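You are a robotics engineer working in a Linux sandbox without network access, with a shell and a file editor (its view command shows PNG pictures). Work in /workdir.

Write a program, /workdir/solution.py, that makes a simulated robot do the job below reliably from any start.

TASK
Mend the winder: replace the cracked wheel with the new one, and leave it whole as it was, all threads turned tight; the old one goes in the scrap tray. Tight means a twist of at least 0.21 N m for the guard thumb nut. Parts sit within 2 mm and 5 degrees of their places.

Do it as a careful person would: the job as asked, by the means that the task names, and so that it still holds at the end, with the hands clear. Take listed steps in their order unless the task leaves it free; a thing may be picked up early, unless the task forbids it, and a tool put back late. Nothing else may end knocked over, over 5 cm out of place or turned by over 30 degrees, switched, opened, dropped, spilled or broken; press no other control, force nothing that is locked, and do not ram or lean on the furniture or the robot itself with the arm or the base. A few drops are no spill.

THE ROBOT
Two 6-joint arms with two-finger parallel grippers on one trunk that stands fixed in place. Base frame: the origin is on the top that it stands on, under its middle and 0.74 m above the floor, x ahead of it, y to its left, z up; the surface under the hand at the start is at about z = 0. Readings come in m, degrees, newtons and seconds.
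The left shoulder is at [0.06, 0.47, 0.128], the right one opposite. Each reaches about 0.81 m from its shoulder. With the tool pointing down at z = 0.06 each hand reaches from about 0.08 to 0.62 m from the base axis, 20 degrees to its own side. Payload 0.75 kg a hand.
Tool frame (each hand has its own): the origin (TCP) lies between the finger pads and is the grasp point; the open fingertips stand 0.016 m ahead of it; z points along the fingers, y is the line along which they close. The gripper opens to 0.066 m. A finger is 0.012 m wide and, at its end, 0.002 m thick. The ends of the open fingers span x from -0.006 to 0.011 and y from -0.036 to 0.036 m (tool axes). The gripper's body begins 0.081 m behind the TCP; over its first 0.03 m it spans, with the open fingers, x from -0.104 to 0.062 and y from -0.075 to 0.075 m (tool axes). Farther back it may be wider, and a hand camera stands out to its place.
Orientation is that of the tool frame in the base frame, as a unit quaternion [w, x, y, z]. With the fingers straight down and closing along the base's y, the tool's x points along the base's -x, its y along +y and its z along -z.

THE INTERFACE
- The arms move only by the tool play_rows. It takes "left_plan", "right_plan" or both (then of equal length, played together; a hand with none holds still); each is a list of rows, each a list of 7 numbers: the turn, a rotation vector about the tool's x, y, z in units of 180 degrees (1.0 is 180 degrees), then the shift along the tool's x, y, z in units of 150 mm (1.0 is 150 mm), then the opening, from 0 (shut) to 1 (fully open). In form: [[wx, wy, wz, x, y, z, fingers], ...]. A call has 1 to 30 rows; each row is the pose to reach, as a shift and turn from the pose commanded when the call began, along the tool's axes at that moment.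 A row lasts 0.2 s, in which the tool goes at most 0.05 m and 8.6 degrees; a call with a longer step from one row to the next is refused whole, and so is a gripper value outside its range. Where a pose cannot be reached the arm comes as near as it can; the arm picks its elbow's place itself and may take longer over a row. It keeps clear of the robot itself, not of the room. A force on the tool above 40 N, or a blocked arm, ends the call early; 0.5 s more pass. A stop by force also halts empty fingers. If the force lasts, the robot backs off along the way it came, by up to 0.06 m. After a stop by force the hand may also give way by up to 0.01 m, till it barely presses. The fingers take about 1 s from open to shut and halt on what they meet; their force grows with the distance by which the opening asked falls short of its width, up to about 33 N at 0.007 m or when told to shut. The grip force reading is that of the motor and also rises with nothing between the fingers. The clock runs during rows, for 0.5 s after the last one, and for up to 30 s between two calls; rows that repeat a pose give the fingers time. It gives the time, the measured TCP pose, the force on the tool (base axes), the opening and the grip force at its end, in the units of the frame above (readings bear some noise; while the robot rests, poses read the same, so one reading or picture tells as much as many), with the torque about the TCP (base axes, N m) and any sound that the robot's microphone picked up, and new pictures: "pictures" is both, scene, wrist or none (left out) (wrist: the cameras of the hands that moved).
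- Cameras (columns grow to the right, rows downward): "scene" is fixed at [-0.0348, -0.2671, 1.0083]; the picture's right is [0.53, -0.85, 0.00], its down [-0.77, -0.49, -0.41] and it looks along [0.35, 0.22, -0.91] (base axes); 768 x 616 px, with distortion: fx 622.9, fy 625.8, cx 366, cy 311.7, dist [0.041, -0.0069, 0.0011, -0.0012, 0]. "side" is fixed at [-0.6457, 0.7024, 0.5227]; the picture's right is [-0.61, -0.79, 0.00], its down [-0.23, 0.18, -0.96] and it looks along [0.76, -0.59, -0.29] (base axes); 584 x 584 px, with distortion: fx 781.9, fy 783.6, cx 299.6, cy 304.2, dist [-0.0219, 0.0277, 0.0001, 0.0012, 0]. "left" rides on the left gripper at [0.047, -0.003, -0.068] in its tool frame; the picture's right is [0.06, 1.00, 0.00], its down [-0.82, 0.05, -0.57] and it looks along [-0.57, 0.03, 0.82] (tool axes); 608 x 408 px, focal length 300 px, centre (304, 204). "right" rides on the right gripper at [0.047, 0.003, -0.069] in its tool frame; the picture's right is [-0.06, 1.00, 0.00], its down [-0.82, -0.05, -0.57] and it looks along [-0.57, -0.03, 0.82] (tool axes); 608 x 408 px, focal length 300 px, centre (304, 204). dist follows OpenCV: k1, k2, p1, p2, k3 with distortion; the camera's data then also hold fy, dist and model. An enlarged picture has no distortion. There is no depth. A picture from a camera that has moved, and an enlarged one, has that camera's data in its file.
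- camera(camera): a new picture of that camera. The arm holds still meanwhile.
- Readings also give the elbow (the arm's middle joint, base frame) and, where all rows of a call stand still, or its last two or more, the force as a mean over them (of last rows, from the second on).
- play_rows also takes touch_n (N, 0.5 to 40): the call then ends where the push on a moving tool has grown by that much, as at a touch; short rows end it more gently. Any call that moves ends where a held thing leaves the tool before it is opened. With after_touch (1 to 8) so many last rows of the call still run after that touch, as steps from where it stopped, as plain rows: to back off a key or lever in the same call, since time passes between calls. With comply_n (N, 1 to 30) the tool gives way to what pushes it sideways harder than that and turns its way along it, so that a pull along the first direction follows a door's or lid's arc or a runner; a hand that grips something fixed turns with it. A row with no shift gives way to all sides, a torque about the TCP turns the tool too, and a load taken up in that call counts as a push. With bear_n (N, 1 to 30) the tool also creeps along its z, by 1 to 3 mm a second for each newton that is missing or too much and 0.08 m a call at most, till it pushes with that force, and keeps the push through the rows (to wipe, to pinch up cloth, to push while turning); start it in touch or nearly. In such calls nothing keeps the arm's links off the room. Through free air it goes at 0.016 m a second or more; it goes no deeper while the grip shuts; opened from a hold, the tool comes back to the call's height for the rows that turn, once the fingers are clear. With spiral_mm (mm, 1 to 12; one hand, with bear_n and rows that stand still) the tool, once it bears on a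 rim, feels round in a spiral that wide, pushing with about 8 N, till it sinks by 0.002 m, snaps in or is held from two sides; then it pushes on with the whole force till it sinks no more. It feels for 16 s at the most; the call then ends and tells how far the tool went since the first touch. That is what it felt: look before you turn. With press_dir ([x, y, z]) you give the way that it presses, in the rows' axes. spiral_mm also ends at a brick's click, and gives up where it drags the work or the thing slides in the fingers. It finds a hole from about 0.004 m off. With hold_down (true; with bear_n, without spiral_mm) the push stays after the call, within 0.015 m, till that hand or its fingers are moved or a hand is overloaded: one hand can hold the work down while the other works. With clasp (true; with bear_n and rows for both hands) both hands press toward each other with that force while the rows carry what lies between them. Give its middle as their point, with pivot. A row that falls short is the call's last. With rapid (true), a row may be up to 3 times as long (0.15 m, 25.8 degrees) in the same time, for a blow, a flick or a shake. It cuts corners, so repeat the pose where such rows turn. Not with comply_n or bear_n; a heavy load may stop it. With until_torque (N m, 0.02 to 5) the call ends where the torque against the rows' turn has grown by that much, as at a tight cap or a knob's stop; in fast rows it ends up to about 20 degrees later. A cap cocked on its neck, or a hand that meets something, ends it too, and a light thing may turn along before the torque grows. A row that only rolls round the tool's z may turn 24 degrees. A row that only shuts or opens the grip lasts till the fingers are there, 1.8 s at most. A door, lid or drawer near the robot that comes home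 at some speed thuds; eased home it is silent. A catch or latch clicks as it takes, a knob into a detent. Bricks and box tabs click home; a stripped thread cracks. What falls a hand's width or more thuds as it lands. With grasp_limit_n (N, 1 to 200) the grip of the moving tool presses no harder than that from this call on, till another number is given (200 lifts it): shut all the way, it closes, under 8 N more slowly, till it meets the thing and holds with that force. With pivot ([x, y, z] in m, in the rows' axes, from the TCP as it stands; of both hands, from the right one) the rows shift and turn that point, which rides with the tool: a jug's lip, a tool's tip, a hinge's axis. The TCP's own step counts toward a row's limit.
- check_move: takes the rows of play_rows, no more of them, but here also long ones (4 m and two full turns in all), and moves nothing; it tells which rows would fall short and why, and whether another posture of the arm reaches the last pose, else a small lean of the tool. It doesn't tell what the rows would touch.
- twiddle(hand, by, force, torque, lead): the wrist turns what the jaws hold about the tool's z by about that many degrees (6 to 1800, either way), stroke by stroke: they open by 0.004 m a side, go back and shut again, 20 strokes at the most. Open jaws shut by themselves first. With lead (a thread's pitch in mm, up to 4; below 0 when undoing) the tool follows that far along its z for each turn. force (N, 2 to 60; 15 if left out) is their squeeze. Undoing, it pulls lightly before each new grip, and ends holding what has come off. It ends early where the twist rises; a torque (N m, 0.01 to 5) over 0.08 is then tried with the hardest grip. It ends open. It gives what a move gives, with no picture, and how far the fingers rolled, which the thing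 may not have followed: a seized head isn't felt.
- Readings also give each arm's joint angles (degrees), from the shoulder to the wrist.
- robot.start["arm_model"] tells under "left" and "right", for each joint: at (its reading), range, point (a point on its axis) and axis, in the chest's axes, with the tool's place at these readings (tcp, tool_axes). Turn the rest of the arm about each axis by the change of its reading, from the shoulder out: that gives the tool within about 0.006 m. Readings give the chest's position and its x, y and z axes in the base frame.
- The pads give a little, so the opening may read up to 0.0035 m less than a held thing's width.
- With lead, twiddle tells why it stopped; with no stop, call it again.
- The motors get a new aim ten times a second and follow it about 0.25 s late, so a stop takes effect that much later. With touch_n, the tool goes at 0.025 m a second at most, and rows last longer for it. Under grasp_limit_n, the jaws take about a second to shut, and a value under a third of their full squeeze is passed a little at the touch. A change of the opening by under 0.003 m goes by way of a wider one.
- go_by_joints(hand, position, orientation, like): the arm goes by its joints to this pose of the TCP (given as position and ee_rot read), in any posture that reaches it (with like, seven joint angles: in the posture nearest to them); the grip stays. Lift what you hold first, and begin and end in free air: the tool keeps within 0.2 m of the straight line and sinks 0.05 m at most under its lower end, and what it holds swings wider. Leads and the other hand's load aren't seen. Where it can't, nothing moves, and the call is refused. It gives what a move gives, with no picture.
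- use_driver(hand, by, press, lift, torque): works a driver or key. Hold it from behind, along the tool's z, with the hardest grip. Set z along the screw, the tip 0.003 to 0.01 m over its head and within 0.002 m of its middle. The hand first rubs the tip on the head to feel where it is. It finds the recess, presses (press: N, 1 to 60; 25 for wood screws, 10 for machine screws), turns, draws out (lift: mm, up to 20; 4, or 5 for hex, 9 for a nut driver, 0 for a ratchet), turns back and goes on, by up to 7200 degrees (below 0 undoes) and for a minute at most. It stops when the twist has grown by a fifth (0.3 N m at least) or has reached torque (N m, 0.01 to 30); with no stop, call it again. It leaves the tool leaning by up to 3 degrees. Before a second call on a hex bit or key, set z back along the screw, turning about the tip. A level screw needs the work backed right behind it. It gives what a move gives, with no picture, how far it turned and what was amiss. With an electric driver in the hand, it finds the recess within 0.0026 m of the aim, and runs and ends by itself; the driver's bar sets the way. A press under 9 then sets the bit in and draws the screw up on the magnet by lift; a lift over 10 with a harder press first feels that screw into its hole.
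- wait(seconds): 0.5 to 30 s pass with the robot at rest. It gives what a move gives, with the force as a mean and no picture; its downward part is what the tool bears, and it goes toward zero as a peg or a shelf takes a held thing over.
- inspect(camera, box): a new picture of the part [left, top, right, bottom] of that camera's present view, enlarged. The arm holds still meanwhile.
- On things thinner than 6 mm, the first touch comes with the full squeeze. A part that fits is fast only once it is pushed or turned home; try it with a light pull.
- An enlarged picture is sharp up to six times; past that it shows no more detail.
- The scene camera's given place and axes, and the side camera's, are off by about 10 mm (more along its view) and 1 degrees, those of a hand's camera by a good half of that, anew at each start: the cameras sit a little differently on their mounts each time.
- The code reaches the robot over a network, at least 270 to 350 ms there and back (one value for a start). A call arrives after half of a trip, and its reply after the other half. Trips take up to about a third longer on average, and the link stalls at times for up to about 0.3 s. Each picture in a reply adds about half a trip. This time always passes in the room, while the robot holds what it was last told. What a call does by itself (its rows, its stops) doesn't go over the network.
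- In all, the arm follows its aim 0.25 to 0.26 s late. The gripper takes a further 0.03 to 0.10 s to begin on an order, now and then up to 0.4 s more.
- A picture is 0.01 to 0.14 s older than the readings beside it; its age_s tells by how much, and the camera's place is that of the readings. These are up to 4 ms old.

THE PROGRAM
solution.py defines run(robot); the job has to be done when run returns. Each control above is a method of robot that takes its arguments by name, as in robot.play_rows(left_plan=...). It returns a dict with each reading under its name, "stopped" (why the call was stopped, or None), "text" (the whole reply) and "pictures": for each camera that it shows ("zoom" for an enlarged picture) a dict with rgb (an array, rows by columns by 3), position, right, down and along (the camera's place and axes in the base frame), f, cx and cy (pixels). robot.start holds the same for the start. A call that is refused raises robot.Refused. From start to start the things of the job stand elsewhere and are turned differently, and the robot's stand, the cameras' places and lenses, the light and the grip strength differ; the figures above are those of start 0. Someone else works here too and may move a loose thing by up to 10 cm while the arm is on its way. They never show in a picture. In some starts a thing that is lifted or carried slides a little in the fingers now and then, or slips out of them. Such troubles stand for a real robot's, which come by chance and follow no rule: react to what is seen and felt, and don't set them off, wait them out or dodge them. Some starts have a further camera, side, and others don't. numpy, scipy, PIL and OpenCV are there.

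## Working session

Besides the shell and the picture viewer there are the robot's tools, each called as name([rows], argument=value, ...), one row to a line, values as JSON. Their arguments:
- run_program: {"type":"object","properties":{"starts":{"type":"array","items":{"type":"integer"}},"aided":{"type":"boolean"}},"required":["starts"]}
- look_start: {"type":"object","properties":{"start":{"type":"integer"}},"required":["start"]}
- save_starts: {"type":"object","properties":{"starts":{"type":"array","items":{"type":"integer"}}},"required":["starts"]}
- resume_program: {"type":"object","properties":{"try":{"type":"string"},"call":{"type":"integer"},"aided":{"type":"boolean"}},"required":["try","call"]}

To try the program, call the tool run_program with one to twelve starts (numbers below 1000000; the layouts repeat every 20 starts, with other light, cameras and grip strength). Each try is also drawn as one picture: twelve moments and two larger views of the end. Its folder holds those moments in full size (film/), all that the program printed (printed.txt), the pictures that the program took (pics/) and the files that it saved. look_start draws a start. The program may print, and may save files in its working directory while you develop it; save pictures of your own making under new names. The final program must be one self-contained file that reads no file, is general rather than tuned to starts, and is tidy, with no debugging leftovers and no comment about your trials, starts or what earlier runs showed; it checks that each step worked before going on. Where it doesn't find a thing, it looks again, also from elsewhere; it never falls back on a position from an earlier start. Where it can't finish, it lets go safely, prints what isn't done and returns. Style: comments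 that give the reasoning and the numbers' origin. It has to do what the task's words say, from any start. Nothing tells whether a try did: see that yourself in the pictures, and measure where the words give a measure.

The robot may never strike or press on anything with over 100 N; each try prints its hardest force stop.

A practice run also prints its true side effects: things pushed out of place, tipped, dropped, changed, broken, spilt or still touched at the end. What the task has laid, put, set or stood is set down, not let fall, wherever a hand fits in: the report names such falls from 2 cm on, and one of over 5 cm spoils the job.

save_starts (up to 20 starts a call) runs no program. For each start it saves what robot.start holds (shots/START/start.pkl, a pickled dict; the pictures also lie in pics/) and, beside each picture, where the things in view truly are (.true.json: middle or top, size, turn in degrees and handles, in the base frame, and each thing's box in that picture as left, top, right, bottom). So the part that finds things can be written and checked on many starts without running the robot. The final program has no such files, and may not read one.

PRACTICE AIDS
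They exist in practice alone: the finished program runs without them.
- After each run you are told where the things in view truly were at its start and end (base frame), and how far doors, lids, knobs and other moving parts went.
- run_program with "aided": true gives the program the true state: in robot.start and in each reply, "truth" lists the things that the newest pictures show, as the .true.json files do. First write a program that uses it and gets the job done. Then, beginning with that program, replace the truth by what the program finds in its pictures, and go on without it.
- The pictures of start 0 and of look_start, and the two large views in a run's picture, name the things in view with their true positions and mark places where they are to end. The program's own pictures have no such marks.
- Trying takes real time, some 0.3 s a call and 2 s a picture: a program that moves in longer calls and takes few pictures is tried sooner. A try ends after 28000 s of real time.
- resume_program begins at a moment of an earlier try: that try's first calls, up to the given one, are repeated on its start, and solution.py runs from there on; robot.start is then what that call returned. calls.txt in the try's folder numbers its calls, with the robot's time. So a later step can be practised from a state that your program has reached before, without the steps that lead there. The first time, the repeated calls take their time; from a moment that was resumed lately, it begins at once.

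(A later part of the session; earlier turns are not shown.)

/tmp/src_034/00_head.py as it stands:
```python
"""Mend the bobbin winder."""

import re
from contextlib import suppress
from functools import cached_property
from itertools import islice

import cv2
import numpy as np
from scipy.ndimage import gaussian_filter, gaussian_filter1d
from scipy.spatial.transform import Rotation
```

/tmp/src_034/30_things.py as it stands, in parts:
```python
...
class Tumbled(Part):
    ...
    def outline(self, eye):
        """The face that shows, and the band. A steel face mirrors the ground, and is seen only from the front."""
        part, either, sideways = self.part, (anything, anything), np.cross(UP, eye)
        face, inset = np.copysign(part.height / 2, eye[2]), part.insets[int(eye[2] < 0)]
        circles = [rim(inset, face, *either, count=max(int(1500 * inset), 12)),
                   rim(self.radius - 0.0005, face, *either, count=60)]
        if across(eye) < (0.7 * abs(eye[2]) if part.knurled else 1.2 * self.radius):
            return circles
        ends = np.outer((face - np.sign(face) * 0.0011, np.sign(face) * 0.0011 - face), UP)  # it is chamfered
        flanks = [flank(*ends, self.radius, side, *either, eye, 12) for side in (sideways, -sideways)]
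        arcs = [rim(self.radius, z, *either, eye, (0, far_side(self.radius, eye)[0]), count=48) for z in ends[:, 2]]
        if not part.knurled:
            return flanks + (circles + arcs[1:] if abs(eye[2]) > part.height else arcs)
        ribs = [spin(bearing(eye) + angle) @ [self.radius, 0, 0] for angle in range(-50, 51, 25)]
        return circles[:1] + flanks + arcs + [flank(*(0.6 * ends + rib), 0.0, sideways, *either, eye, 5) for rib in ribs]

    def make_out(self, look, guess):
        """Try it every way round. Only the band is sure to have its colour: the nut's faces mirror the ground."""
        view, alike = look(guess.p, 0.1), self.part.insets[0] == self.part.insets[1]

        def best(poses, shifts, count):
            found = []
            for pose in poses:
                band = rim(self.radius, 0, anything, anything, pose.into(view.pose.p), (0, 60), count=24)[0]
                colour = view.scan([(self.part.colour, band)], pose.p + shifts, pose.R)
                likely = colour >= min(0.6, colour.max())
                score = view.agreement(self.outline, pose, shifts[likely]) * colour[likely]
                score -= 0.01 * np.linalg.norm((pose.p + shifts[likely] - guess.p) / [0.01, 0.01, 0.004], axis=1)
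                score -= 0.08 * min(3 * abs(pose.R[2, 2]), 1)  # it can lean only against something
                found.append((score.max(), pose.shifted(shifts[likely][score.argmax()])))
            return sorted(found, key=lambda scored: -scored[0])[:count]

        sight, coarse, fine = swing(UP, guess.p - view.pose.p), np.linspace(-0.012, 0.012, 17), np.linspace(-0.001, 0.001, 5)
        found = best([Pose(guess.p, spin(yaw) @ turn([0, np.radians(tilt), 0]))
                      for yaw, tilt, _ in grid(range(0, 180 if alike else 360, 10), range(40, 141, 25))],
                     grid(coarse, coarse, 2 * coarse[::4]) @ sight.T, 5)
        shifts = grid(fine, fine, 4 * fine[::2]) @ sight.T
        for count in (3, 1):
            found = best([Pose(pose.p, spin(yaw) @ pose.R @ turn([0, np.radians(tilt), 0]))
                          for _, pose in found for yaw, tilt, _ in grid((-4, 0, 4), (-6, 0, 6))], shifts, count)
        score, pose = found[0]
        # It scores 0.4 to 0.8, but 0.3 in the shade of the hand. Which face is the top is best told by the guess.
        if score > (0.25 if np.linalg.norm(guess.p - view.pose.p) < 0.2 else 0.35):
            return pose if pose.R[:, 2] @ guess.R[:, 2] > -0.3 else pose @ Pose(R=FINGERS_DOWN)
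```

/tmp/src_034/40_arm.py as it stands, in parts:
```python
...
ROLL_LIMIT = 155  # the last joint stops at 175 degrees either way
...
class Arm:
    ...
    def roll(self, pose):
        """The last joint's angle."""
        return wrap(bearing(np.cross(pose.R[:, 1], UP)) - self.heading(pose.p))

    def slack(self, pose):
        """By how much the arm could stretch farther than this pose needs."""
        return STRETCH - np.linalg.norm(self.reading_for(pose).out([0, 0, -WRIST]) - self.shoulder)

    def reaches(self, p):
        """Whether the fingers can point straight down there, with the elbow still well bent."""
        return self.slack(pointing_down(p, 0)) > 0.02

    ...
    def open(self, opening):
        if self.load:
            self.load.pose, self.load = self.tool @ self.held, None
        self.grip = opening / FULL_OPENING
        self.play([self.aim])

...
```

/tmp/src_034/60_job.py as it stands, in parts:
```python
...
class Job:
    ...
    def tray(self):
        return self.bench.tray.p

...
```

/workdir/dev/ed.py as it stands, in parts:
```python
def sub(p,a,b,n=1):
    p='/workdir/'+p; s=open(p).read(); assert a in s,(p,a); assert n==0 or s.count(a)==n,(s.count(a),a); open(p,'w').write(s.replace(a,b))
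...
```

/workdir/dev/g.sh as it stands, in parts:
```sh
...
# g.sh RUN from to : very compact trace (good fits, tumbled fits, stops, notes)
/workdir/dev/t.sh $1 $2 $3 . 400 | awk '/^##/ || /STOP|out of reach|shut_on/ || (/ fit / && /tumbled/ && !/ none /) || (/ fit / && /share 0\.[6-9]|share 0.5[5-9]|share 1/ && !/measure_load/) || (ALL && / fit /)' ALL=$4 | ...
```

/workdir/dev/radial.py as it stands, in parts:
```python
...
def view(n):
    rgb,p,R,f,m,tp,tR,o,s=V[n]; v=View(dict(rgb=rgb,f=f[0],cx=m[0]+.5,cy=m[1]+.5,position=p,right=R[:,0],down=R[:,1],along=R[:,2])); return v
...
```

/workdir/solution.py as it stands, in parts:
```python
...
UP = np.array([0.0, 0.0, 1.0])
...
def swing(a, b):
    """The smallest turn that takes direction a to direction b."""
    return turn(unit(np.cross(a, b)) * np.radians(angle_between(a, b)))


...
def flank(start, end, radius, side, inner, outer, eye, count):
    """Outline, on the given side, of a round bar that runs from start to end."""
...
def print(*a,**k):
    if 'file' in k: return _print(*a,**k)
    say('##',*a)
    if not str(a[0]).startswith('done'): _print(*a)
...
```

```bash
cd /workdir && sed -n 301,560p src/60_job.py; cat dev/hooks.py; cat dev/drop2.py; cat dev/drop3.py
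```

```text
            if share > 0.55:
                arm.held = held
                return

    def put_down(self, part, p):
        """Set the held part down with its foot at p. Tells whether it met the ground there and was let go."""
        arm = self.arm
        height = -part.level(arm.held).into(arm.held.out(part.hull(0)))[:, 2].min()
        goal = self.tool_to_put(part, p + UP * height, worst=1)
        self.travel(goal.shifted(UP * 0.035))
        arm.lower(goal.shifted(UP * 0.012))
        early = arm.sink(goal.p[2], 4)
        if early < 0.01:
            arm.open(part.opening)
        else:  # it has slid unseen; or something lies there, and the next try will put this right again
            arm.held = arm.held.shifted(-UP * early @ arm.tool.R)
        self.rise(goal.p[2] + HOVER)
        return not arm.load

    def put_down_nearby(self, part, arms):
        for spot in islice(self.bench.free_spots(part, arms), 12):
            with suppress(OutOfReach):
                if self.put_down(part, spot):
                    return
        raise Trouble(f"the {part.name} can't be set down")

    def set_aside(self, part, arms=None):
        self.measure_load()
        self.put_down_nearby(part, arms or [self.arm])
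        return self.see(part, 0.15) and not self.bench.on_spindle(part)

    def turn_up(self, part):
        """Set a part down with its top face as nearly up as may be: from upside down on its rim, from there flat."""
        arm = self.arm
        if arm.load is part:
            arm.load, part.upside_down = part.tumbled, False
            arm.held = arm.held @ Pose(-UP * part.height / 2, FINGERS_DOWN)
        self.put_down_nearby(part.tumbled, [arm])
        part.tumbled.topple()

    def scrap(self, part):
        """Set the held part down in the tray, which may have been moved since it was last seen."""
        arm, bench = self.arm, self.bench
        expected = bench.tray.p
        # The camera sees past the held part only on its own side of the fingers.
        tool = self.tool_to_put(part, expected + UP * 0.02)
        self.travel(Pose(at_height(expected + 0.025 * tool.R[:, 0], 0.125), tool.R))
        tray = bench.find_tray(self.view_past_parts()) or bench.find_tray(bench.camera.look())
        if not tray:
            self.set_aside(part)
            bench.tray = self.search("the tray", lambda look: bench.find_tray(look()))
            return False
        bench.tray = tray
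        self.measure_load()
        if across(tray.p - expected) > 0.02 or not self.put_down(part, tray.p + UP * TRAY_FLOOR):
            return False
        return self.see(part, 0.03) and bench.in_tray(part)

    def slip_on(self, part, top):
        """Put the held part over the spindle and down, till its top face is at that height. Tells whether it went."""
        arm, place, travel = self.arm, self.over_spindle(top), SPINDLE_TIP + part.bore - top
        self.measure_load()
        self.travel(self.tool_to_put(part, place).shifted(UP * (travel + part.height - part.bore + 0.018)))
        for aim in AIMS:
            for above in (0.012, 0.005):
                self.sight()
                self.measure_load()
                seated = self.tool_to_put(part, place)
                entry = seated.shifted(UP * (travel + above))
                arm.centre(entry, 0.003)
                arm.lower(entry)
            arm.centre(entry.shifted(entry.R @ aim), 0.0006)
            left, before = arm.sink(seated.p[2], 6), np.inf
            while 0.003 < left < before - 0.005:  # it rests on the tip, or it binds
                arm.wiggle()
                left, before = arm.sink(seated.p[2], 10), left
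            if left <= 0.003:
                arm.open(part.opening)
                part.pose = Pose(place)
                return True
            self.rise(entry.p[2] + 0.01)
        self.set_aside(part)  # for a new grip
        return False

    def fit_on(self, part):
        if not self.slip_on(part, part.seated_top):
            return False
        self.arm.draw_up(Pose(self.over_spindle(part.seated_top + 0.016), self.arm.tool.R))  # the fingertips' length
        self.rise(part.seated_top + HOVER - 0.02)
        return self.see(part, 0.002)

    def bring(self, part, target, put):
        """Carry the part to target(), where put(part) lays it and tells whether it is right."""
        for _ in range(20):
            try:
                if not (self.arm and self.arm.load):
                    if part is self.old and self.bench.in_tray(self.locate(part)):
                        return  # it has slipped into the tray, or was not seen there at once
                    self.pick(part, target())
                arm = self.arm
                leaning = angle_between(arm.held.R[:, 2], -UP) > ASKEW
                if arm.load is not part or part.upside_down and leaning:
                    self.turn_up(part)
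                elif self.arm_for(target(), arm.tool.p) is not arm and not arm.reaches(self.working_point(target())):
                    self.set_aside(part, self.arms)  # for the other arm to take
                elif part.upside_down or leaning:
                    self.set_aside(part)  # for a better grip
                elif put(part):
                    return
            except Mishap as mishap:
                print(f"{mishap}; trying again")
                part.tumbled.forget()  # it may have rolled, or have been something else
                self.back_off(np.clip(self.arm.tool.p[2] + 0.02, 0.08, 0.16))
        raise Trouble(f"the {part.name} doesn't get to its place")

    # -- the nut

    def thread_left(self):
        return self.nut.pose.p[2] - self.nut.seated_top

    def grip_nut(self, roll):
        """Let go of the nut, roll the wrist to that angle, see where the nut is and take a new grip."""
        arm, nut = self.arm, self.nut
        arm.open(nut.opening - 0.003)
        arm.twist(roll - arm.roll(arm.read))
        nut.pose = self.bench.confirm(arm.look, nut, nut.pose) or nut.pose
        arm.settle(Pose(nut.pose.p + UP * nut.bite, upright(arm.tool.R)))
        if not arm.shut_on(nut):
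            raise Mishap("the fingers missed the nut")

    def turn_nut(self, degrees, **options):
        """One stroke, in which the hand follows the thread. Tells whether the nut ran freely."""
        arm, nut = self.arm, self.nut
        before = arm.roll(arm.read)
        rise = np.clip(PITCH * degrees / 360, -max(self.thread_left(), 0), max(THREAD_TRAVEL - self.thread_left(), 0))
        free = arm.twist(degrees, rise, **options)
        nut.pose = nut.pose.shifted(UP * rise * (arm.roll(arm.read) - before) / degrees)
        return free

    def comes_off(self):
        """Whether a light pull lifts the gripped nut."""
        arm = self.arm
        before = arm.tool.p[2]
        arm.shift(UP * 0.022, step=0.004, touch_n=12)
        return arm.tool.p[2] > before + 0.004

    def unscrew(self):
        arm = self.arm
        self.grip_nut(arm.roll(arm.read))
        first, last = arm.roll_range()
        for _ in range(30):
            self.grip_nut(first)
            near_end = self.nut.upside_down or self.thread_left() > THREAD_TRAVEL - 0.002
            self.turn_nut(last - first)
            if near_end and self.comes_off():
                return True
        raise Trouble("the nut doesn't come off")

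    def screw_on(self, nut):
        arm = self.arm
        if not self.slip_on(nut, nut.seated_top + THREAD_TRAVEL):
            return False
        last, first = arm.roll_range()
        for stroke in range(30):
            self.grip_nut(first)
            if stroke < 3 and self.thread_left() < 0.003 and self.comes_off():
                nut.upside_down = True  # only then does it slide down past the thread
                self.lift(nut)
                return False
            if self.thread_left() > THREAD_TRAVEL - 0.0005:
                arm.shift(-UP * 0.002)  # a light push lets the thread catch
            if self.turn_nut(last - first, until_torque=0.14) and arm.moment < 0.14:
                continue
            if self.thread_left() > 0.003:  # it binds before it is home: never force a thread
                self.turn_nut(first - arm.roll(arm.read))
            elif self.tighten(first, last):
                self.rise(nut.seated_top + HOVER)
                return True
        raise Trouble("the nut doesn't get tight")

    def tighten(self, first, last):
        """Turn the seated nut on in small steps. Tells whether it then bears the twist asked for, with a margin."""
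        arm, nut = self.arm, self.nut
        # The wrist's own friction is read with open fingers, in the same way of turning.
        arm.open(nut.opening - 0.003)
        arm.twist(min(first, last + 230) - arm.roll(arm.read))
        friction = []
        for _ in range(3):
            arm.twist(-5, rest=3)
            friction.append(arm.moment)
        self.grip_nut(arm.roll(arm.read))
        twists, borne = [0.0], 0.0
        while arm.roll(arm.aim) > last + 5 and borne < TIGHTEN_TO:
            arm.twist(-5, rest=3)
            twists.append(arm.moment - np.mean(friction))
            borne = max(borne, np.mean(twists[-2:]), twists[-1] - 0.06)  # a single reading may be that far off
        arm.open(nut.opening)
        print(f"the nut bears {borne:.2f} N m")
        return borne > 1.25 * TIGHT

    # -- all of it

    def check(self):
        """With the hands away, see that the cracked wheel is still in the tray, and put it back if it isn't."""
        bench, old = self.bench, self.old
        bench.tray = self.search("the tray", lambda look: bench.find_tray(look()))
        shape = self.locate(old)
        shape.pose = bench.confirm(bench.camera.look, shape, shape.pose)
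        self.bring(old, self.tray, self.scrap)

    def spindle(self):
        return self.bench.winder.p

    def tray(self):
        return self.bench.tray.p

    def steps(self):
        return [("see what stands where", self.survey),
                ("unscrew the thumb nut", lambda: self.bring(self.nut, self.spindle, self.set_aside)),
                ("take off the guard", lambda: self.bring(self.guard, self.spindle, self.set_aside)),
                ("put the cracked wheel in the tray", lambda: self.bring(self.old, self.tray, self.scrap)),
                ("fit the new wheel", lambda: self.bring(self.new, self.spindle, self.fit_on)),
                ("fit the guard", lambda: self.bring(self.guard, self.spindle, self.fit_on)),
                ("screw the nut on tight", lambda: self.bring(self.nut, self.spindle, self.screw_on)),
                ("look it all over", self.check)]

    def withdraw(self):
        """Set down what is still held, let go and take the hand away."""
        arm = self.arm
        if arm:
            if arm.load:
                self.put_down_nearby(arm.load, [arm])
            self.back_off(0.14)
            self.park()


def run(robot):
    job = Job(robot)
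    steps = job.steps()
    try:
        while steps:
            steps[0][1]()
            print("done:", steps.pop(0)[0])
    except (Trouble, robot.Refused) as trouble:
        print(f"stopped, as {trouble}. Not done:", "; ".join(name for name, _ in steps))
    try:
        job.withdraw()
    except (Trouble, robot.Refused) as trouble:
        print(f"the hand can't withdraw, as {trouble}")


# ======================= development hooks =======================
import pickle, time, glob, traceback, sys
np.set_printoptions(precision=4, suppress=True, linewidth=220)
LOG=[]; TRACE=open('trace.txt','w'); FITS=[]
def mm(v): return np.round(np.asarray(v)*1000,1)
def say(*a): print(*a,file=TRACE,flush=True)
_print=print
def print(*a,**k):
    if 'file' in k: return _print(*a,**k)
    say('##',*a)
    if not str(a[0]).startswith('done'): _print(*a)
def pack(r):
    r=dict(r); r['pictures']={k:{**{a:b for a,b in p.items() if a!='rgb'},'png':cv2.imencode('.png',p['rgb'])[1]} for k,p in (r.get('pictures') or {}).items()}
    return r
def unpack(r):
    r=dict(r); r['pictures']={k:{**p,'rgb':cv2.imdecode(p['png'],1)} for k,p in r['pictures'].items()}
    return r
def where():
    names=[f.name for f in traceback.extract_stack() if f.name not in ('<module>','<lambda>','run','_run','call','where','wrapped','play','<listcomp>','fit') and f.filename==__file__]
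    return '>'.join(names[-3:])
class Spy:
    def __init__(s,robot):
        s._r=robot; s.start=robot.start; s.Refused=robot.Refused; s.n=0; s.truth={}; s.queue=[]
        if REPLAY:
            old=pickle.load(open(glob.glob('/workdir/runs/%s*/log.pkl'%REPLAY[0])[0],'rb'))
            s.start=unpack(old[0]['r']); s.queue=old[1:REPLAY[1]+1]
        LOG.append(dict(n=0,call='start',r=pack(s.start))); s.keep(s.start)
    def keep(s,r):
        for t in r.get('truth') or []:
            if 'centre' in t: s.truth[t['name']]={**t,'n':s.n}
    def __getattr__(s,name):
        def call(**kw):
            if s.queue:
                l=s.queue.pop(0); assert l['call']==name,('replay differs',l['n'],l['call'],name); r=unpack(l['r'])
            else: r=getattr(s._r,name)(**kw)
            s.n+=1; s.keep(r); LOG.append(dict(n=s.n,call=name,kw=kw,r=pack(r),where=where()))
            if name=='play_rows':
                a=[a for a in JOB.arms if a.side+'_plan' in kw][0]; sd=a.side; W=JOB.bench.winder
                p=np.array(r[sd+'_position'])+a.shift_error-(W.p if W else 0)
                more=[l for l in r['text'].split('\n') if l and not l.startswith(('left_','right_','left joints','right joints','chest','time','stopped'))]
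                say('%4d %s %5.0f %s'%(s.n,sd[0],r['time'],where()),len(kw[sd+'_plan']),'p',*mm(p),'lag',*mm(a.aim.p-a.read.p).round().astype(int),'F',*r[sd+'_force'],'M',r[sd+'_moment'][2],'o',round(r[sd+'_opening']*1000,1),(r['stopped'] or '')[:150],*more)
                for m in more:
                    if 'leant' in m or 'reach' in m: _print(s.n,m[:120])
            if name=='check_move' and 'short' in r['text']: say('%4d    check %s'%(s.n,where()),re.sub(r'(\d+, )+',lambda m:m[0].split()[0]+'..',r['text'])[:140])
            return r
        return call
TRUE={'thumb nut':'guard thumb nut','guard':'wheel guard','cracked wheel':'cracked wheel','new wheel':'new wheel'}
def truth_of(part):
    t=SPY.truth.get(TRUE[part.name]); 
    if not t or t['n']<SPY.n-1 or SPY.spindle is None: return None
    return np.array(t['centre'])+UP*part.height/2-SPY.spindle, t.get('tilt')
_fit=View.fit
def fit(self,outline,guess,sd,td,snap=False):
    pose,share=_fit(self,outline,guess,sd,td,snap)
    part=[p for p in JOB.bench.parts if p.outline==outline]; kind=part[0].name if part else outline.__name__; more=''
    if part and JOB.bench.winder:
        inhand=where().endswith('measure_load'); P=JOB.arm.tool@pose if inhand else pose; t=truth_of(part[0])
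        more='at %s tilt %.1f'%(mm(P.p-JOB.bench.winder.p),angle_between(P.R[:,2],UP))+(' ERR %s truetilt %s'%(mm(P.p-JOB.bench.winder.p-t[0]),t[1]) if t else '')+(' held %s'%mm(pose.p) if inhand else '')
    say('%4d    fit %s %s share %.2f moved %s %s'%(SPY.n,where(),kind,share,mm(pose.p-guess.p),np.round(np.degrees(rotvec_of(pose.R@guess.R.T)),1)),more)
    FITS.append(dict(n=SPY.n,kind=kind,where=where(),cam=(self.pose.p,self.pose.R),guess=(guess.p,guess.R),got=(pose.p,pose.R),share=share,sd=sd,td=td,snap=snap,mask=cv2.imencode('.png',self.masked)[1],truth=part and truth_of(part[0]),W=JOB.bench.winder and (JOB.bench.winder.p,JOB.bench.winder.R),tool=JOB.arm and (JOB.arm.tool.p,JOB.arm.tool.R),opening=JOB.arm and JOB.arm.opening))
    return pose,share
View.fit=fit
_mo=Tumbled.make_out
def make_out(self,look,guess):
    V=[]; S=[]
    def lk(*a): V.append(look(*a)); return V[-1]
    pose=_mo(self,lk,guess); t=SPY.truth.get(TRUE[self.name]); v=V[0]; P=pose or guess
    true=t and np.array(t['centre'])-SPY.spindle+JOB.bench.winder.p
    say('%4d    fit %s tumbled %s'%(SPY.n,where(),self.name),'%.2f'%v.agreement(self.outline,pose)[0] if pose else 'none','at',mm(P.p-JOB.bench.winder.p).round(),'t%.0f y%.0f'%(angle_between(P.R[:,2],UP),bearing(P.R[:,2])%180),*(('ERR',mm(P.p-true).round(),'true',t['tilt'],(t['yaw']+90)%180) if t else ()))
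    FITS.append(dict(n=SPY.n,kind='tumbled '+self.name,where=where(),cam=(v.pose.p,v.pose.R),guess=(guess.p,guess.R),got=(P.p,P.R),share=float(bool(pose)),mask=cv2.imencode('.png',v.masked)[1],truth=t and (true,t['tilt'],t['yaw']),W=(JOB.bench.winder.p,JOB.bench.winder.R)))
    return pose
Tumbled.make_out=make_out
_cand=View.candidates
def candidates(self,*a,**k):
    c=_cand(self,*a,**k); say('%4d    scan %s'%(SPY.n,where()),[round(float(s),2) for _,s in c][:6]); return c
View.candidates=candidates
_init=Job.__init__
def init(self,robot):
    global JOB; JOB=self; _init(self,robot)
Job.__init__=init
_run=run
def run(robot):
    global SPY
    SPY=Spy(robot); g=SPY.truth.get('wheel guard'); SPY.spindle=at_height(g['centre'],0) if g else None; t=time.time()
    try: _run(SPY)
    except Exception: _print(traceback.format_exc()[-900:]); say(traceback.format_exc())
    finally:
        pickle.dump(LOG,open('log.pkl','wb')); pickle.dump(FITS,open('fits.pkl','wb')); _print('real s',round(time.time()-t))

# practice only: drop the nut on purpose again and again, to try the recovery
RNG=np.random.default_rng(int(time.time()*1e6)%2**31); ROUNDS=4
def tell(tag,part):
    JOB.bench.camera.look(); t=SPY.truth.get(TRUE[part.name]); c=mm(np.array(t['centre'])-SPY.spindle).round().astype(int)
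    say('##',tag,c,t['tilt']); return '%s %s t%d%s'%(tag,c,t['tilt'],'' if t['n']>=SPY.n else ' stale')
def right_way_up(part):
    JOB.measure_load(); part.upside_down=SPY.truth.get(TRUE[part.name])['tilt']>90; LAID.append('U' if part.upside_down else 'ok'); return not part.upside_down
def drops(self):
    part=self.nut; self.survey(); self.bring(part,self.spindle,right_way_up)
    for k in range(ROUNDS):
        arm=self.arm; a=RNG.uniform(0,360); r=RNG.choice([RNG.uniform(0,0.02),RNG.uniform(0.02,0.05)]); n0=SPY.n; LAID.clear()
        p=self.over_spindle(RNG.uniform(0.125,0.14))+spin(a)@[r,0,0]
        if not arm.reaches(self.working_point(self.spindle())): p[1]+=0.08*np.sign(arm.shoulder[1])
        with suppress(Mishap):
            self.travel(Pose(p,self.tool_to_put(part,self.over_spindle(0.11)).R)); arm.load=None
            arm.grip=(2*part.radius+0.004)/FULL_OPENING; arm.shift(spin(a)@[0.006,0,0],step=0.004)
        arm.open(FULL_OPENING); SPY.wait(seconds=2)
        line=tell('fell',part)
        if SPY.truth[TRUE[part.name]]['centre'][2]<-0.05: _print(line); return
        try: self.bring(part,self.spindle,right_way_up if k<ROUNDS-1 else self.screw_on)
        except Trouble as e: _print(line,*LAID,'FAILED',n0); raise
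        _print(line,*LAID,n0,'+%d'%(SPY.n-n0))
LAID=[]
def turn_up(self,part,_l=Job.turn_up):
    _l(self,part); LAID.append(tell('laid',part).split()[-1])
Job.turn_up=turn_up
Job.steps=lambda self:[('drops',lambda: drops(self))]

# practice only: let the guard and the wheels fall in the middle of real carries
RNG=np.random.default_rng(int(time.time()*1e6)%2**31); QUOTA={'guard':3,'cracked wheel':1,'new wheel':2,'thumb nut':0}; FELL=[]; LEFT={}
def tell(part):
    for cam in ('scene',JOB.arm.side):
        SPY.camera(camera=cam); t=SPY.truth.get(TRUE[part.name])
        if t['n']>=SPY.n: break
    c=mm(np.array(t['centre'])-SPY.spindle).round().astype(int); say('## fell',part.name,c,t['tilt'],t['yaw'])
    return '%d %s %s t%d%s'%(SPY.n,part.name.split()[0],c,t['tilt'],'' if t['n']>=SPY.n else ' stale')
def play(self,aims,_p=Arm.play,**o):
    part=self.load; w=where()
    if part and type(part) is not Tumbled and QUOTA[part.name] and len(aims)>2 and not o and (w.endswith('rise>go') or w.endswith('travel>go')):
        left=LEFT.setdefault(part.name,int(RNG.integers(4,26)))
        if left<len(aims) or left<40 and 'slip_on' in w and RNG.random()<0.5:
            k=min(left,len(aims)-1); del LEFT[part.name]; QUOTA[part.name]-=1; self.load=None
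            if k>1: _p(self,aims[:k-1])
            self.grip=min((2*part.radius+0.005)/FULL_OPENING,1); _p(self,aims[max(k-1,0):k+2]); SPY.wait(seconds=1.5)
            _print(tell(part)); raise Mishap('dropped')
        LEFT[part.name]=max(left-len(aims),1)
    return _p(self,aims,**o)
Arm.play=play
_pr=print
def print(*a,**k):
    if str(a[0]).startswith('dropped'): return say('##',*a)
    _pr(*a,**k)
_steps=Job.steps
Job.steps=lambda self:_steps(self)[:-2]
```

```bash
cd /workdir && ls runs/034_start232 && grep -n "new wheel" runs/034_start232/trace.txt | tail -8 | cut -c1-220; tail -5 runs/034_start232/printed.txt; awk 'length>120{print FILENAME": "FNR": "length}' src/*.py; df -h /workdir | tail -1; du -sh runs
```

```text
calls.txt
film
film.png
fits.pkl
log.pkl
pics
printed.txt
solution.py
trace.txt
287: 259    fit confirm>make_out>fits new wheel share 0.78 moved [-0.3  0.1 -0.4] [ 0.2  0.3 -0. ] at [ 75.5 -70.5  13. ] tilt 0.3 ERR [-0.5  0.5 -0.5] truetilt 0
288: 259    fit confirm>make_out>fits new wheel share 0.78 moved [-0.3  0.1 -0.4] [ 0.2  0.3 -0. ] at [ 75.5 -70.5  13. ] tilt 0.3 ERR [-0.5  0.5 -0.5] truetilt 0
293: 264    fit confirm>make_out>fits new wheel share 0.81 moved [-0.2 -0.   0.2] [-0.3  0.5  0. ] at [ 75.3 -70.5  13.2] tilt 0.6 ERR [-0.7  0.5 -0.3] truetilt 0
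297: 268    fit fit_on>slip_on>measure_load new wheel share 0.93 moved [-0.2 -0.6  0.1] [0.8 0.1 0. ] at [ 72.7 -65.8  46. ] tilt 3.2 ERR [-0.3  0.2 -0.5] truetilt 3 held [-0.5 -0.   5.3]
302: 274    fit fit_on>slip_on>measure_load new wheel share 0.99 moved [-0.  -0.1  0.1] [-0.1  0.1  0. ] at [  0.7   0.4 117.3] tilt 1.2 ERR [ 0.7  0.4 -0.2] truetilt 2 held [-0.6 -0.1  5.5]
306: 278    fit fit_on>slip_on>measure_load new wheel share 0.98 moved [ 0. -0. -0.] [-0. -0. -0.] at [ -0.7   0.3 116.9] tilt 0.1 ERR [ 0.3  0.3 -0.6] truetilt 1 held [-0.6 -0.1  5.5]
319: 291    fit confirm>make_out>fits new wheel share 0.82 moved [-0.2  0.4 -0.7] [-0.3 -0.2  0. ] at [-0.2  0.4 63.8] tilt 0.4 ERR [-0.2  0.4 -0.7] truetilt 0
320:## done: fit the new wheel
the nut bears 0.41 N m
real s 711
src/30_things.py: 232: 121
src/30_things.py: 250: 125
src/60_job.py: 162: 124
/dev/vda        252G   16G   66G  19% /
12G	runs
```

```bash
cd /workdir && cat dev/ed.py && cat > /tmp/e9.py <<'EOF'
import sys; sys.path.insert(0,'/workdir/dev')
from ed import *
sub('src/00_head.py','"""Mend the bobbin winder."""','''"""Mend the bobbin winder.

The spindle carries, from the top, a thumb nut, a guard and the cracked wheel.
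The nut is unscrewed, it and the guard are set aside, the cracked wheel is laid
in the scrap tray, and the new wheel, the guard and the nut go back on.

The scene camera finds things roughly, by their colours. The hand's camera then
fits their known outlines, which gives their poses to a fraction of a millimetre.
Each step looks at its result; after a slip or a miss, the part is sought and
the step begun again. Lengths are in metres and angles in degrees.
"""''')
sub('src/30_things.py','''        return circles[:1] + flanks + arcs + [flank(*(0.6 * ends + rib), 0.0, sideways, *either, eye, 5) for rib in ribs]
''','''        knurls = [flank(*(0.6 * ends + rib), 0.0, sideways, *either, eye, 5) for rib in ribs]
        return circles[:1] + flanks + arcs + knurls
''')
sub('src/30_things.py','''        sight, coarse, fine = swing(UP, guess.p - view.pose.p), np.linspace(-0.012, 0.012, 17), np.linspace(-0.001, 0.001, 5)
''','''        sight = swing(UP, guess.p - view.pose.p)
        coarse, fine = np.linspace(-0.012, 0.012, 17), np.linspace(-0.001, 0.001, 5)
''')
sub('src/60_job.py','''        arm = self.arm
        options = sorted(((cost + 300 * max(0.01 - arm.slack(tool), 0) + 10 * (abs(arm.roll(tool)) > ROLL_LIMIT - 15), tool)
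                          for cost, tool in options), key=lambda option: option[0])
''','''        arm = self.arm
        options = sorted(((cost + arm.strain(tool), tool) for cost, tool in options), key=lambda option: option[0])
''')
sub('src/40_arm.py','''    def reaches(self, p):''','''    def strain(self, pose):
        """A cost for a pose near the end of the arm's reach or of its last joint's range."""
        return 300 * max(0.01 - self.slack(pose), 0) + 10 * (abs(self.roll(pose)) > ROLL_LIMIT - 15)

    def reaches(self, p):''')
EOF
python3 /tmp/e9.py && dev/build.sh && awk 'length>120{print FILENAME": "FNR": "length}' src/*.py
cat > /tmp/unused.py <<'EOF'
import ast,re,collections
src=open('/workdir/solution.py').read(); t=ast.parse(src)
names=collections.Counter()
defs=[]
for n in ast.walk(t):
    if isinstance(n,ast.Name) and isinstance(n.ctx,ast.Load): names[n.id]+=1
    if isinstance(n,ast.Attribute) and isinstance(n.ctx,ast.Load): names[n.attr]+=1
for n in ast.walk(t):
    if isinstance(n,(ast.FunctionDef,ast.ClassDef)): defs.append((n.name,n.lineno))
    if isinstance(n,ast.Name) and isinstance(n.ctx,ast.Store): defs.append((n.id,n.lineno))
    if isinstance(n,ast.Attribute) and isinstance(n.ctx,ast.Store): defs.append((n.attr,n.lineno))
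    if isinstance(n,ast.alias): defs.append((n.asname or n.name,0))
print([d for d in defs if not names[d[0]] and d[0] not in('_','run','__init__','__matmul__')])
for f in ast.walk(t):
    if isinstance(f,ast.FunctionDef):
        loads={n.id for n in ast.walk(f) if isinstance(n,ast.Name) and isinstance(n.ctx,ast.Load)}
        st={n.id for n in ast.walk(f) if isinstance(n,ast.Name) and isinstance(n.ctx,ast.Store)}|{a.arg for a in f.args.args}
        u=st-loads-{'_','self','h','s','v'}
        if u: print(f.name,f.lineno,u)
EOF
python3 /tmp/unused.py
```

```text
def sub(p,a,b,n=1):
    p='/workdir/'+p; s=open(p).read(); assert a in s,(p,a); assert n==0 or s.count(a)==n,(s.count(a),a); open(p,'w').write(s.replace(a,b))
def between(p,a,b,new):
    p='/workdir/'+p; s=open(p).read(); i=s.index(a); j=s.index(b,i) if b else len(s); open(p,'w').write(s[:i]+new+s[j:])
[]
leaflet_outline 478 {'eye'}
recognise 561 {'pose', 'view'}
outline 576 {'eye'}
scrap 1516 {'arm'}
```

```bash
cd /workdir && cat > /tmp/e10.py <<'EOF'
import sys; sys.path.insert(0,'/workdir/dev')
from ed import *
sub('src/60_job.py','''        arm, bench = self.arm, self.bench
        expected = bench.tray.p
''','''        bench, expected = self.bench, self.bench.tray.p
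''')
EOF
python3 /tmp/e10.py && dev/build.sh && cp solution.py /tmp/final_a.py && cp -r src /tmp/src_a && wc solution.py && rm -rf runs/01[6-9]_* runs/02[0-7]_* ; du -sh runs
```

```text
 1723 10265 84414 solution.py
5.4G	runs
```

run_program(starts=[1000,1001,1002,1003,1004,1005,1006,1007,1008,1009,1010,1011], aided=false)

```text
start 1000: the program ran to its end; ended at 699 s after 478 calls; force stops 0; side effects: none; picture: runs/035_start1000/film.png
truly, at the start (base frame, m): new wheel middle [0.298, 0.292, 0.007], turned 17.0 degrees; wheel guard middle [0.295, 0.08, 0.059], turned -90.0 degrees; guard thumb nut middle [0.295, 0.08, 0.079], turned -90.0 degrees; scrap tray top [0.275, -0.16, 0.004], turned -90.0 degrees; flask cup middle [0.615, -0.46, 0.232], turned -90.0 degrees; leaflet middle [0.547, 0.097, 0.133], turned -87.0 degrees; calculator middle [0.565, 0.62, 0.01], turned -100.0 degrees; vacuum flask middle [0.615, -0.46, 0.127], turned -90.0 degrees; scrap tray middle [0.275, -0.16, 0.013], turned -90.0 degrees
truly, at the end (base frame, m): new wheel middle [0.295, 0.08, 0.058], turned 24.0 degrees; wheel guard middle [0.295, 0.081, 0.059], turned -59.0 degrees; guard thumb nut middle [0.295, 0.08, 0.079], turned -132.0 degrees; cracked wheel middle [0.273, -0.158, 0.011], turned -110.0 degrees; scrap tray top [0.275, -0.154, 0.004], turned -90.0 degrees; flask cup middle [0.615, -0.46, 0.232], turned -90.0 degrees; vacuum flask middle [0.615, -0.46, 0.127], turned -90.0 degrees; scrap tray middle [0.275, -0.154, 0.013], turned -90.0 degrees; calculator middle [0.565, 0.62, 0.01], turned -100.0 degrees
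done: see what stands where
done: unscrew the thumb nut
done: take off the guard
done: put the cracked wheel in the tray
done: fit the new wheel
done: fit the guard
the nut bears 0.33 N m
done: screw the nut on tight
done: look it all over

start 1001: the program ran to its end; ended at 639 s after 429 calls; force stops 0; side effects: none; picture: runs/035_start1001/film.png
truly, at the start (base frame, m): new wheel middle [0.414, 0.244, 0.007], turned 178.0 degrees; wheel guard middle [0.295, -0.02, 0.059], turned -90.0 degrees; guard thumb nut middle [0.295, -0.02, 0.079], turned -90.0 degrees; scrap tray top [0.275, -0.26, 0.004], turned -90.0 degrees; leaflet middle [0.473, -0.075, 0.133], turned -84.0 degrees; scrap tray middle [0.275, -0.26, 0.013], turned -90.0 degrees
truly, at the end (base frame, m): new wheel middle [0.295, -0.02, 0.058], turned 138.0 degrees; wheel guard middle [0.295, -0.02, 0.059], turned 174.0 degrees; guard thumb nut middle [0.295, -0.02, 0.079], turned 158.0 degrees; cracked wheel middle [0.277, -0.258, 0.011], turned -60.0 degrees; scrap tray top [0.276, -0.259, 0.004], turned -90.0 degrees; scrap tray middle [0.276, -0.259, 0.013], turned -90.0 degrees; flask cup middle [0.615, -0.56, 0.232], turned -90.0 degrees; vacuum flask middle [0.615, -0.56, 0.127], turned -90.0 degrees
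done: see what stands where
done: unscrew the thumb nut
done: take off the guard
done: put the cracked wheel in the tray
done: fit the new wheel
done: fit the guard
the nut bears 0.46 N m
done: screw the nut on tight
done: look it all over

start 1002: the program ran to its end; ended at 710 s after 496 calls; force stops 0; side effects: none; picture: runs/035_start1002/film.png
truly, at the start (base frame, m): new wheel middle [0.213, 0.273, 0.007], turned 100.0 degrees; wheel guard middle [0.195, 0.08, 0.059], turned -90.0 degrees; guard thumb nut middle [0.195, 0.08, 0.079], turned -90.0 degrees; scrap tray top [0.175, -0.16, 0.004], turned -90.0 degrees; flask cup middle [0.515, -0.46, 0.232], turned -90.0 degrees; leaflet middle [0.463, 0.128, 0.133], turned -86.0 degrees; vacuum flask middle [0.515, -0.46, 0.127], turned -90.0 degrees; calculator middle [0.465, 0.62, 0.01], turned -100.0 degrees
truly, at the end (base frame, m): new wheel middle [0.195, 0.08, 0.058], turned 128.0 degrees; wheel guard middle [0.195, 0.08, 0.059], turned -60.0 degrees; guard thumb nut middle [0.195, 0.08, 0.079], turned -76.0 degrees; cracked wheel middle [0.172, -0.161, 0.011], turned -160.0 degrees; scrap tray top [0.175, -0.161, 0.004], turned -90.0 degrees; flask cup middle [0.515, -0.46, 0.232], turned -90.0 degrees; vacuum flask middle [0.515, -0.46, 0.127], turned -90.0 degrees; calculator middle [0.465, 0.62, 0.01], turned -100.0 degrees; leaflet middle [0.463, 0.128, 0.133], turned -86.0 degrees; scrap tray middle [0.175, -0.161, 0.013], turned -90.0 degrees
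done: see what stands where
done: unscrew the thumb nut
done: take off the guard
done: put the cracked wheel in the tray
done: fit the new wheel
done: fit the guard
the nut bears 0.40 N m
done: screw the nut on tight
done: look it all over

start 1003: the program ran to its end; ended at 621 s after 447 calls; force stops 0; side effects: none; picture: runs/035_start1003/film.png
truly, at the start (base frame, m): new wheel middle [0.318, 0.226, 0.007], turned 122.0 degrees; wheel guard middle [0.245, 0.08, 0.059], turned -90.0 degrees; guard thumb nut middle [0.245, 0.08, 0.079], turned -90.0 degrees; scrap tray top [0.225, -0.16, 0.004], turned -90.0 degrees; scrap tray middle [0.225, -0.16, 0.013], turned -90.0 degrees; leaflet middle [0.499, 0.126, 0.133], turned -81.0 degrees
truly, at the end (base frame, m): new wheel middle [0.245, 0.08, 0.058], turned 12.0 degrees; wheel guard middle [0.246, 0.08, 0.059], turned -72.0 degrees; guard thumb nut middle [0.245, 0.08, 0.079], turned 24.0 degrees; cracked wheel middle [0.218, -0.159, 0.011], turned -67.0 degrees; scrap tray top [0.225, -0.159, 0.004], turned -90.0 degrees; flask cup middle [0.565, -0.46, 0.232], turned -90.0 degrees; vacuum flask middle [0.565, -0.46, 0.127], turned -90.0 degrees; calculator middle [0.515, 0.62, 0.01], turned -100.0 degrees; scrap tray middle [0.225, -0.159, 0.013], turned -90.0 degrees
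done: see what stands where
done: unscrew the thumb nut
done: take off the guard
done: put the cracked wheel in the tray
done: fit the new wheel
done: fit the guard
the nut bears 0.49 N m
done: screw the nut on tight
done: look it all over

start 1004: the program ran to its end; ended at 611 s after 434 calls; force stops 0; side effects: none; picture: runs/035_start1004/film.png
truly, at the start (base frame, m): new wheel middle [0.169, 0.259, 0.007], turned -157.0 degrees; wheel guard middle [0.145, -0.02, 0.059], turned -90.0 degrees; guard thumb nut middle [0.145, -0.02, 0.079], turned -90.0 degrees; scrap tray top [0.125, -0.26, 0.004], turned -90.0 degrees; leaflet middle [0.369, 0.083, 0.133], turned -78.0 degrees; scrap tray middle [0.125, -0.26, 0.013], turned -90.0 degrees; flask cup middle [0.465, -0.56, 0.232], turned -90.0 degrees
truly, at the end (base frame, m): new wheel middle [0.145, -0.02, 0.058], turned 126.0 degrees; wheel guard middle [0.145, -0.021, 0.059], turned 147.0 degrees; guard thumb nut middle [0.145, -0.02, 0.079], turned 135.0 degrees; cracked wheel middle [0.123, -0.258, 0.011], turned -61.0 degrees; scrap tray top [0.125, -0.259, 0.004], turned -90.0 degrees; flask cup middle [0.465, -0.56, 0.232], turned -90.0 degrees; vacuum flask middle [0.465, -0.56, 0.127], turned -90.0 degrees; calculator middle [0.415, 0.52, 0.01], turned -100.0 degrees; scrap tray middle [0.125, -0.259, 0.013], turned -90.0 degrees; leaflet middle [0.369, 0.083, 0.133], turned -78.0 degrees
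done: see what stands where
done: unscrew the thumb nut
done: take off the guard
done: put the cracked wheel in the tray
done: fit the new wheel
done: fit the guard
the nut bears 0.36 N m
done: screw the nut on tight
done: look it all over

start 1005: the program ran to its end; ended at 607 s after 440 calls; force stops 0; side effects: none; picture: runs/035_start1005/film.png
truly, at the start (base frame, m): new wheel middle [0.158, 0.1, 0.007], turned 173.0 degrees; wheel guard middle [0.295, 0.03, 0.059], turned -90.0 degrees; guard thumb nut middle [0.295, 0.03, 0.079], turned -90.0 degrees; scrap tray top [0.275, -0.21, 0.004], turned -90.0 degrees; scrap tray middle [0.275, -0.21, 0.013], turned -90.0 degrees; leaflet middle [0.513, -0.011, 0.133], turned -76.0 degrees
truly, at the end (base frame, m): new wheel middle [0.295, 0.03, 0.058], turned -146.0 degrees; wheel guard middle [0.295, 0.03, 0.059], turned -80.0 degrees; guard thumb nut middle [0.295, 0.03, 0.079], turned 118.0 degrees; cracked wheel middle [0.267, -0.21, 0.011], turned -56.0 degrees; scrap tray top [0.275, -0.21, 0.004], turned -90.0 degrees; flask cup middle [0.615, -0.51, 0.232], turned -90.0 degrees; scrap tray middle [0.275, -0.21, 0.013], turned -90.0 degrees; vacuum flask middle [0.615, -0.51, 0.127], turned -90.0 degrees
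done: see what stands where
done: unscrew the thumb nut
done: take off the guard
done: put the cracked wheel in the tray
done: fit the new wheel
done: fit the guard
the nut bears 0.47 N m
done: screw the nut on tight
done: look it all over

start 1006: the program ran to its end; ended at 627 s after 423 calls; force stops 0; side effects: none; picture: runs/035_start1006/film.png
truly, at the start (base frame, m): new wheel middle [0.317, -0.029, 0.007], turned -109.0 degrees; wheel guard middle [0.195, 0.03, 0.059], turned -90.0 degrees; guard thumb nut middle [0.195, 0.03, 0.079], turned -90.0 degrees; scrap tray top [0.175, -0.21, 0.004], turned -90.0 degrees; leaflet middle [0.475, 0.009, 0.133], turned -89.0 degrees; scrap tray middle [0.175, -0.21, 0.013], turned -90.0 degrees; flask cup middle [0.515, -0.51, 0.232], turned -90.0 degrees; vacuum flask middle [0.515, -0.51, 0.127], turned -90.0 degrees
truly, at the end (base frame, m): new wheel middle [0.195, 0.03, 0.058], turned 139.0 degrees; wheel guard middle [0.195, 0.029, 0.059], turned -58.0 degrees; guard thumb nut middle [0.195, 0.03, 0.079], turned -49.0 degrees; cracked wheel middle [0.176, -0.209, 0.011], turned -58.0 degrees; scrap tray top [0.175, -0.209, 0.004], turned -90.0 degrees; flask cup middle [0.515, -0.51, 0.232], turned -90.0 degrees; vacuum flask middle [0.515, -0.51, 0.127], turned -90.0 degrees; scrap tray middle [0.175, -0.209, 0.013], turned -90.0 degrees
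done: see what stands where
done: unscrew the thumb nut
done: take off the guard
done: put the cracked wheel in the tray
done: fit the new wheel
done: fit the guard
the nut bears 0.35 N m
done: screw the nut on tight
done: look it all over

start 1007: the program ran to its end; ended at 701 s after 465 calls; force stops 0; side effects: none; picture: runs/035_start1007/film.png
truly, at the start (base frame, m): new wheel middle [0.226, 0.306, 0.007], turned -112.0 degrees; wheel guard middle [0.145, 0.08, 0.059], turned -90.0 degrees; guard thumb nut middle [0.145, 0.08, 0.079], turned -90.0 degrees; scrap tray top [0.125, -0.16, 0.004], turned -90.0 degrees; flask cup middle [0.465, -0.46, 0.232], turned -90.0 degrees; vacuum flask middle [0.465, -0.46, 0.127], turned -90.0 degrees; leaflet middle [0.372, 0.101, 0.133], turned -90.0 degrees; calculator middle [0.415, 0.62, 0.01], turned -100.0 degrees
truly, at the end (base frame, m): new wheel middle [0.145, 0.08, 0.058], turned 6.0 degrees; wheel guard middle [0.145, 0.08, 0.059], turned -79.0 degrees; guard thumb nut middle [0.145, 0.08, 0.079], turned -120.0 degrees; cracked wheel middle [0.123, -0.16, 0.011], turned -55.0 degrees; scrap tray top [0.125, -0.16, 0.004], turned -90.0 degrees; flask cup middle [0.465, -0.46, 0.232], turned -90.0 degrees; vacuum flask middle [0.465, -0.46, 0.127], turned -90.0 degrees; calculator middle [0.415, 0.62, 0.01], turned -100.0 degrees; leaflet middle [0.372, 0.101, 0.133], turned -90.0 degrees; scrap tray middle [0.125, -0.16, 0.013], turned -90.0 degrees
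done: see what stands where
done: unscrew the thumb nut
done: take off the guard
done: put the cracked wheel in the tray
done: fit the new wheel
done: fit the guard
the thumb nut slipped out of the fingers; trying again
the nut bears 0.35 N m
done: screw the nut on tight
done: look it all over

start 1008: the program ran to its end; ended at 629 s after 435 calls; force stops 0; side effects: none; picture: runs/035_start1008/film.png
truly, at the start (base frame, m): new wheel middle [0.171, 0.244, 0.007], turned 51.0 degrees; wheel guard middle [0.145, 0.03, 0.059], turned -90.0 degrees; guard thumb nut middle [0.145, 0.03, 0.079], turned -90.0 degrees; scrap tray top [0.125, -0.21, 0.004], turned -90.0 degrees; leaflet middle [0.374, -0.009, 0.133], turned -83.0 degrees; scrap tray middle [0.125, -0.21, 0.013], turned -90.0 degrees; calculator middle [0.415, 0.57, 0.01], turned -100.0 degrees
truly, at the end (base frame, m): new wheel middle [0.145, 0.03, 0.058], turned 64.0 degrees; wheel guard middle [0.145, 0.03, 0.059], turned -140.0 degrees; guard thumb nut middle [0.145, 0.03, 0.079], turned 179.0 degrees; cracked wheel middle [0.126, -0.208, 0.011], turned -62.0 degrees; scrap tray top [0.125, -0.209, 0.004], turned -90.0 degrees; flask cup middle [0.465, -0.51, 0.232], turned -90.0 degrees; vacuum flask middle [0.465, -0.51, 0.127], turned -90.0 degrees; calculator middle [0.415, 0.57, 0.01], turned -100.0 degrees; scrap tray middle [0.125, -0.209, 0.013], turned -90.0 degrees
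done: see what stands where
done: unscrew the thumb nut
done: take off the guard
done: put the cracked wheel in the tray
done: fit the new wheel
done: fit the guard
the nut bears 0.38 N m
done: screw the nut on tight
done: look it all over

start 1009: the program ran to its end; ended at 633 s after 442 calls; force stops 0; side effects: none; picture: runs/035_start1009/film.png
truly, at the start (base frame, m): new wheel middle [0.32, 0.323, 0.007], turned -133.0 degrees; wheel guard middle [0.245, 0.08, 0.059], turned -90.0 degrees; guard thumb nut middle [0.245, 0.08, 0.079], turned -90.0 degrees; scrap tray top [0.225, -0.16, 0.004], turned -90.0 degrees; leaflet middle [0.473, 0.049, 0.133], turned -101.0 degrees; scrap tray middle [0.225, -0.16, 0.013], turned -90.0 degrees
truly, at the end (base frame, m): new wheel middle [0.245, 0.08, 0.058], turned -145.0 degrees; wheel guard middle [0.245, 0.08, 0.059], turned -90.0 degrees; guard thumb nut middle [0.245, 0.08, 0.079], turned 52.0 degrees; cracked wheel middle [0.226, -0.161, 0.011], turned -64.0 degrees; scrap tray top [0.225, -0.16, 0.004], turned -90.0 degrees; flask cup middle [0.565, -0.46, 0.232], turned -90.0 degrees; vacuum flask middle [0.565, -0.46, 0.127], turned -90.0 degrees; scrap tray middle [0.225, -0.16, 0.013], turned -90.0 degrees
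done: see what stands where
done: unscrew the thumb nut
done: take off the guard
done: put the cracked wheel in the tray
done: fit the new wheel
done: fit the guard
the nut bears 0.34 N m
done: screw the nut on tight
done: look it all over

start 1010: the program ran to its end; ended at 1533 s after 1145 calls; force stops 0; side effects: none; picture: runs/035_start1010/film.png
truly, at the start (base frame, m): new wheel middle [0.151, -0.029, 0.007], turned 154.0 degrees; wheel guard middle [0.245, 0.03, 0.059], turned -90.0 degrees; guard thumb nut middle [0.245, 0.03, 0.079], turned -90.0 degrees; scrap tray top [0.225, -0.21, 0.004], turned -90.0 degrees; leaflet middle [0.504, -0.057, 0.133], turned -91.0 degrees; scrap tray middle [0.225, -0.21, 0.013], turned -90.0 degrees; flask cup middle [0.565, -0.51, 0.232], turned -90.0 degrees
truly, at the end (base frame, m): new wheel middle [0.245, 0.03, 0.058], turned 131.0 degrees; wheel guard middle [0.245, 0.03, 0.059], turned -90.0 degrees; guard thumb nut middle [0.245, 0.03, 0.079], turned 150.0 degrees; cracked wheel middle [0.224, -0.21, 0.011], turned -58.0 degrees; scrap tray top [0.225, -0.21, 0.004], turned -90.0 degrees; flask cup middle [0.565, -0.51, 0.232], turned -90.0 degrees; vacuum flask middle [0.565, -0.51, 0.127], turned -90.0 degrees; scrap tray middle [0.225, -0.21, 0.013], turned -90.0 degrees
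done: see what stands where
the thumb nut slipped out of the fingers; trying again
there is no room for the right hand; trying again
there is no room for the right hand; trying again
there is no room for the right hand; trying again
there is no room for the right hand; trying again
there is no room for the right hand; trying again
there is no room for the right hand; trying again
there is no room for the right hand; trying again
there is no room for the right hand; trying again
there is no room for the right hand; trying again
there is no room for the right hand; trying again
there is no room for the right hand; trying again
there is no room for the right hand; trying again
done: unscrew the thumb nut
done: take off the guard
done: put the cracked wheel in the tray
done: fit the new wheel
done: fit the guard
the thumb nut slipped out of the fingers; trying again
the nut bears 0.37 N m
done: screw the nut on tight
done: look it all over

start 1011: the program ran to its end; ended at 748 s after 560 calls; force stops 0; side effects: none; picture: runs/035_start1011/film.png
truly, at the start (base frame, m): new wheel middle [0.234, 0.3, 0.007], turned -132.0 degrees; wheel guard middle [0.245, -0.02, 0.059], turned -90.0 degrees; guard thumb nut middle [0.245, -0.02, 0.079], turned -90.0 degrees; scrap tray top [0.225, -0.26, 0.004], turned -90.0 degrees; leaflet middle [0.512, 0.096, 0.133], turned -95.0 degrees; scrap tray middle [0.225, -0.26, 0.013], turned -90.0 degrees
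truly, at the end (base frame, m): new wheel middle [0.245, -0.02, 0.058], turned 176.0 degrees; wheel guard middle [0.245, -0.02, 0.059], turned 158.0 degrees; guard thumb nut middle [0.245, -0.02, 0.079], turned 105.0 degrees; cracked wheel middle [0.225, -0.26, 0.011], turned -62.0 degrees; scrap tray top [0.225, -0.26, 0.004], turned -90.0 degrees; flask cup middle [0.565, -0.56, 0.232], turned -90.0 degrees; scrap tray middle [0.225, -0.26, 0.013], turned -90.0 degrees; vacuum flask middle [0.565, -0.56, 0.127], turned -90.0 degrees; calculator middle [0.515, 0.52, 0.01], turned -100.0 degrees
done: see what stands where
done: unscrew the thumb nut
done: take off the guard
done: put the cracked wheel in the tray
done: fit the new wheel
done: fit the guard
the right arm fell short; trying again
the nut bears 0.39 N m
done: screw the nut on tight
done: look it all over
```

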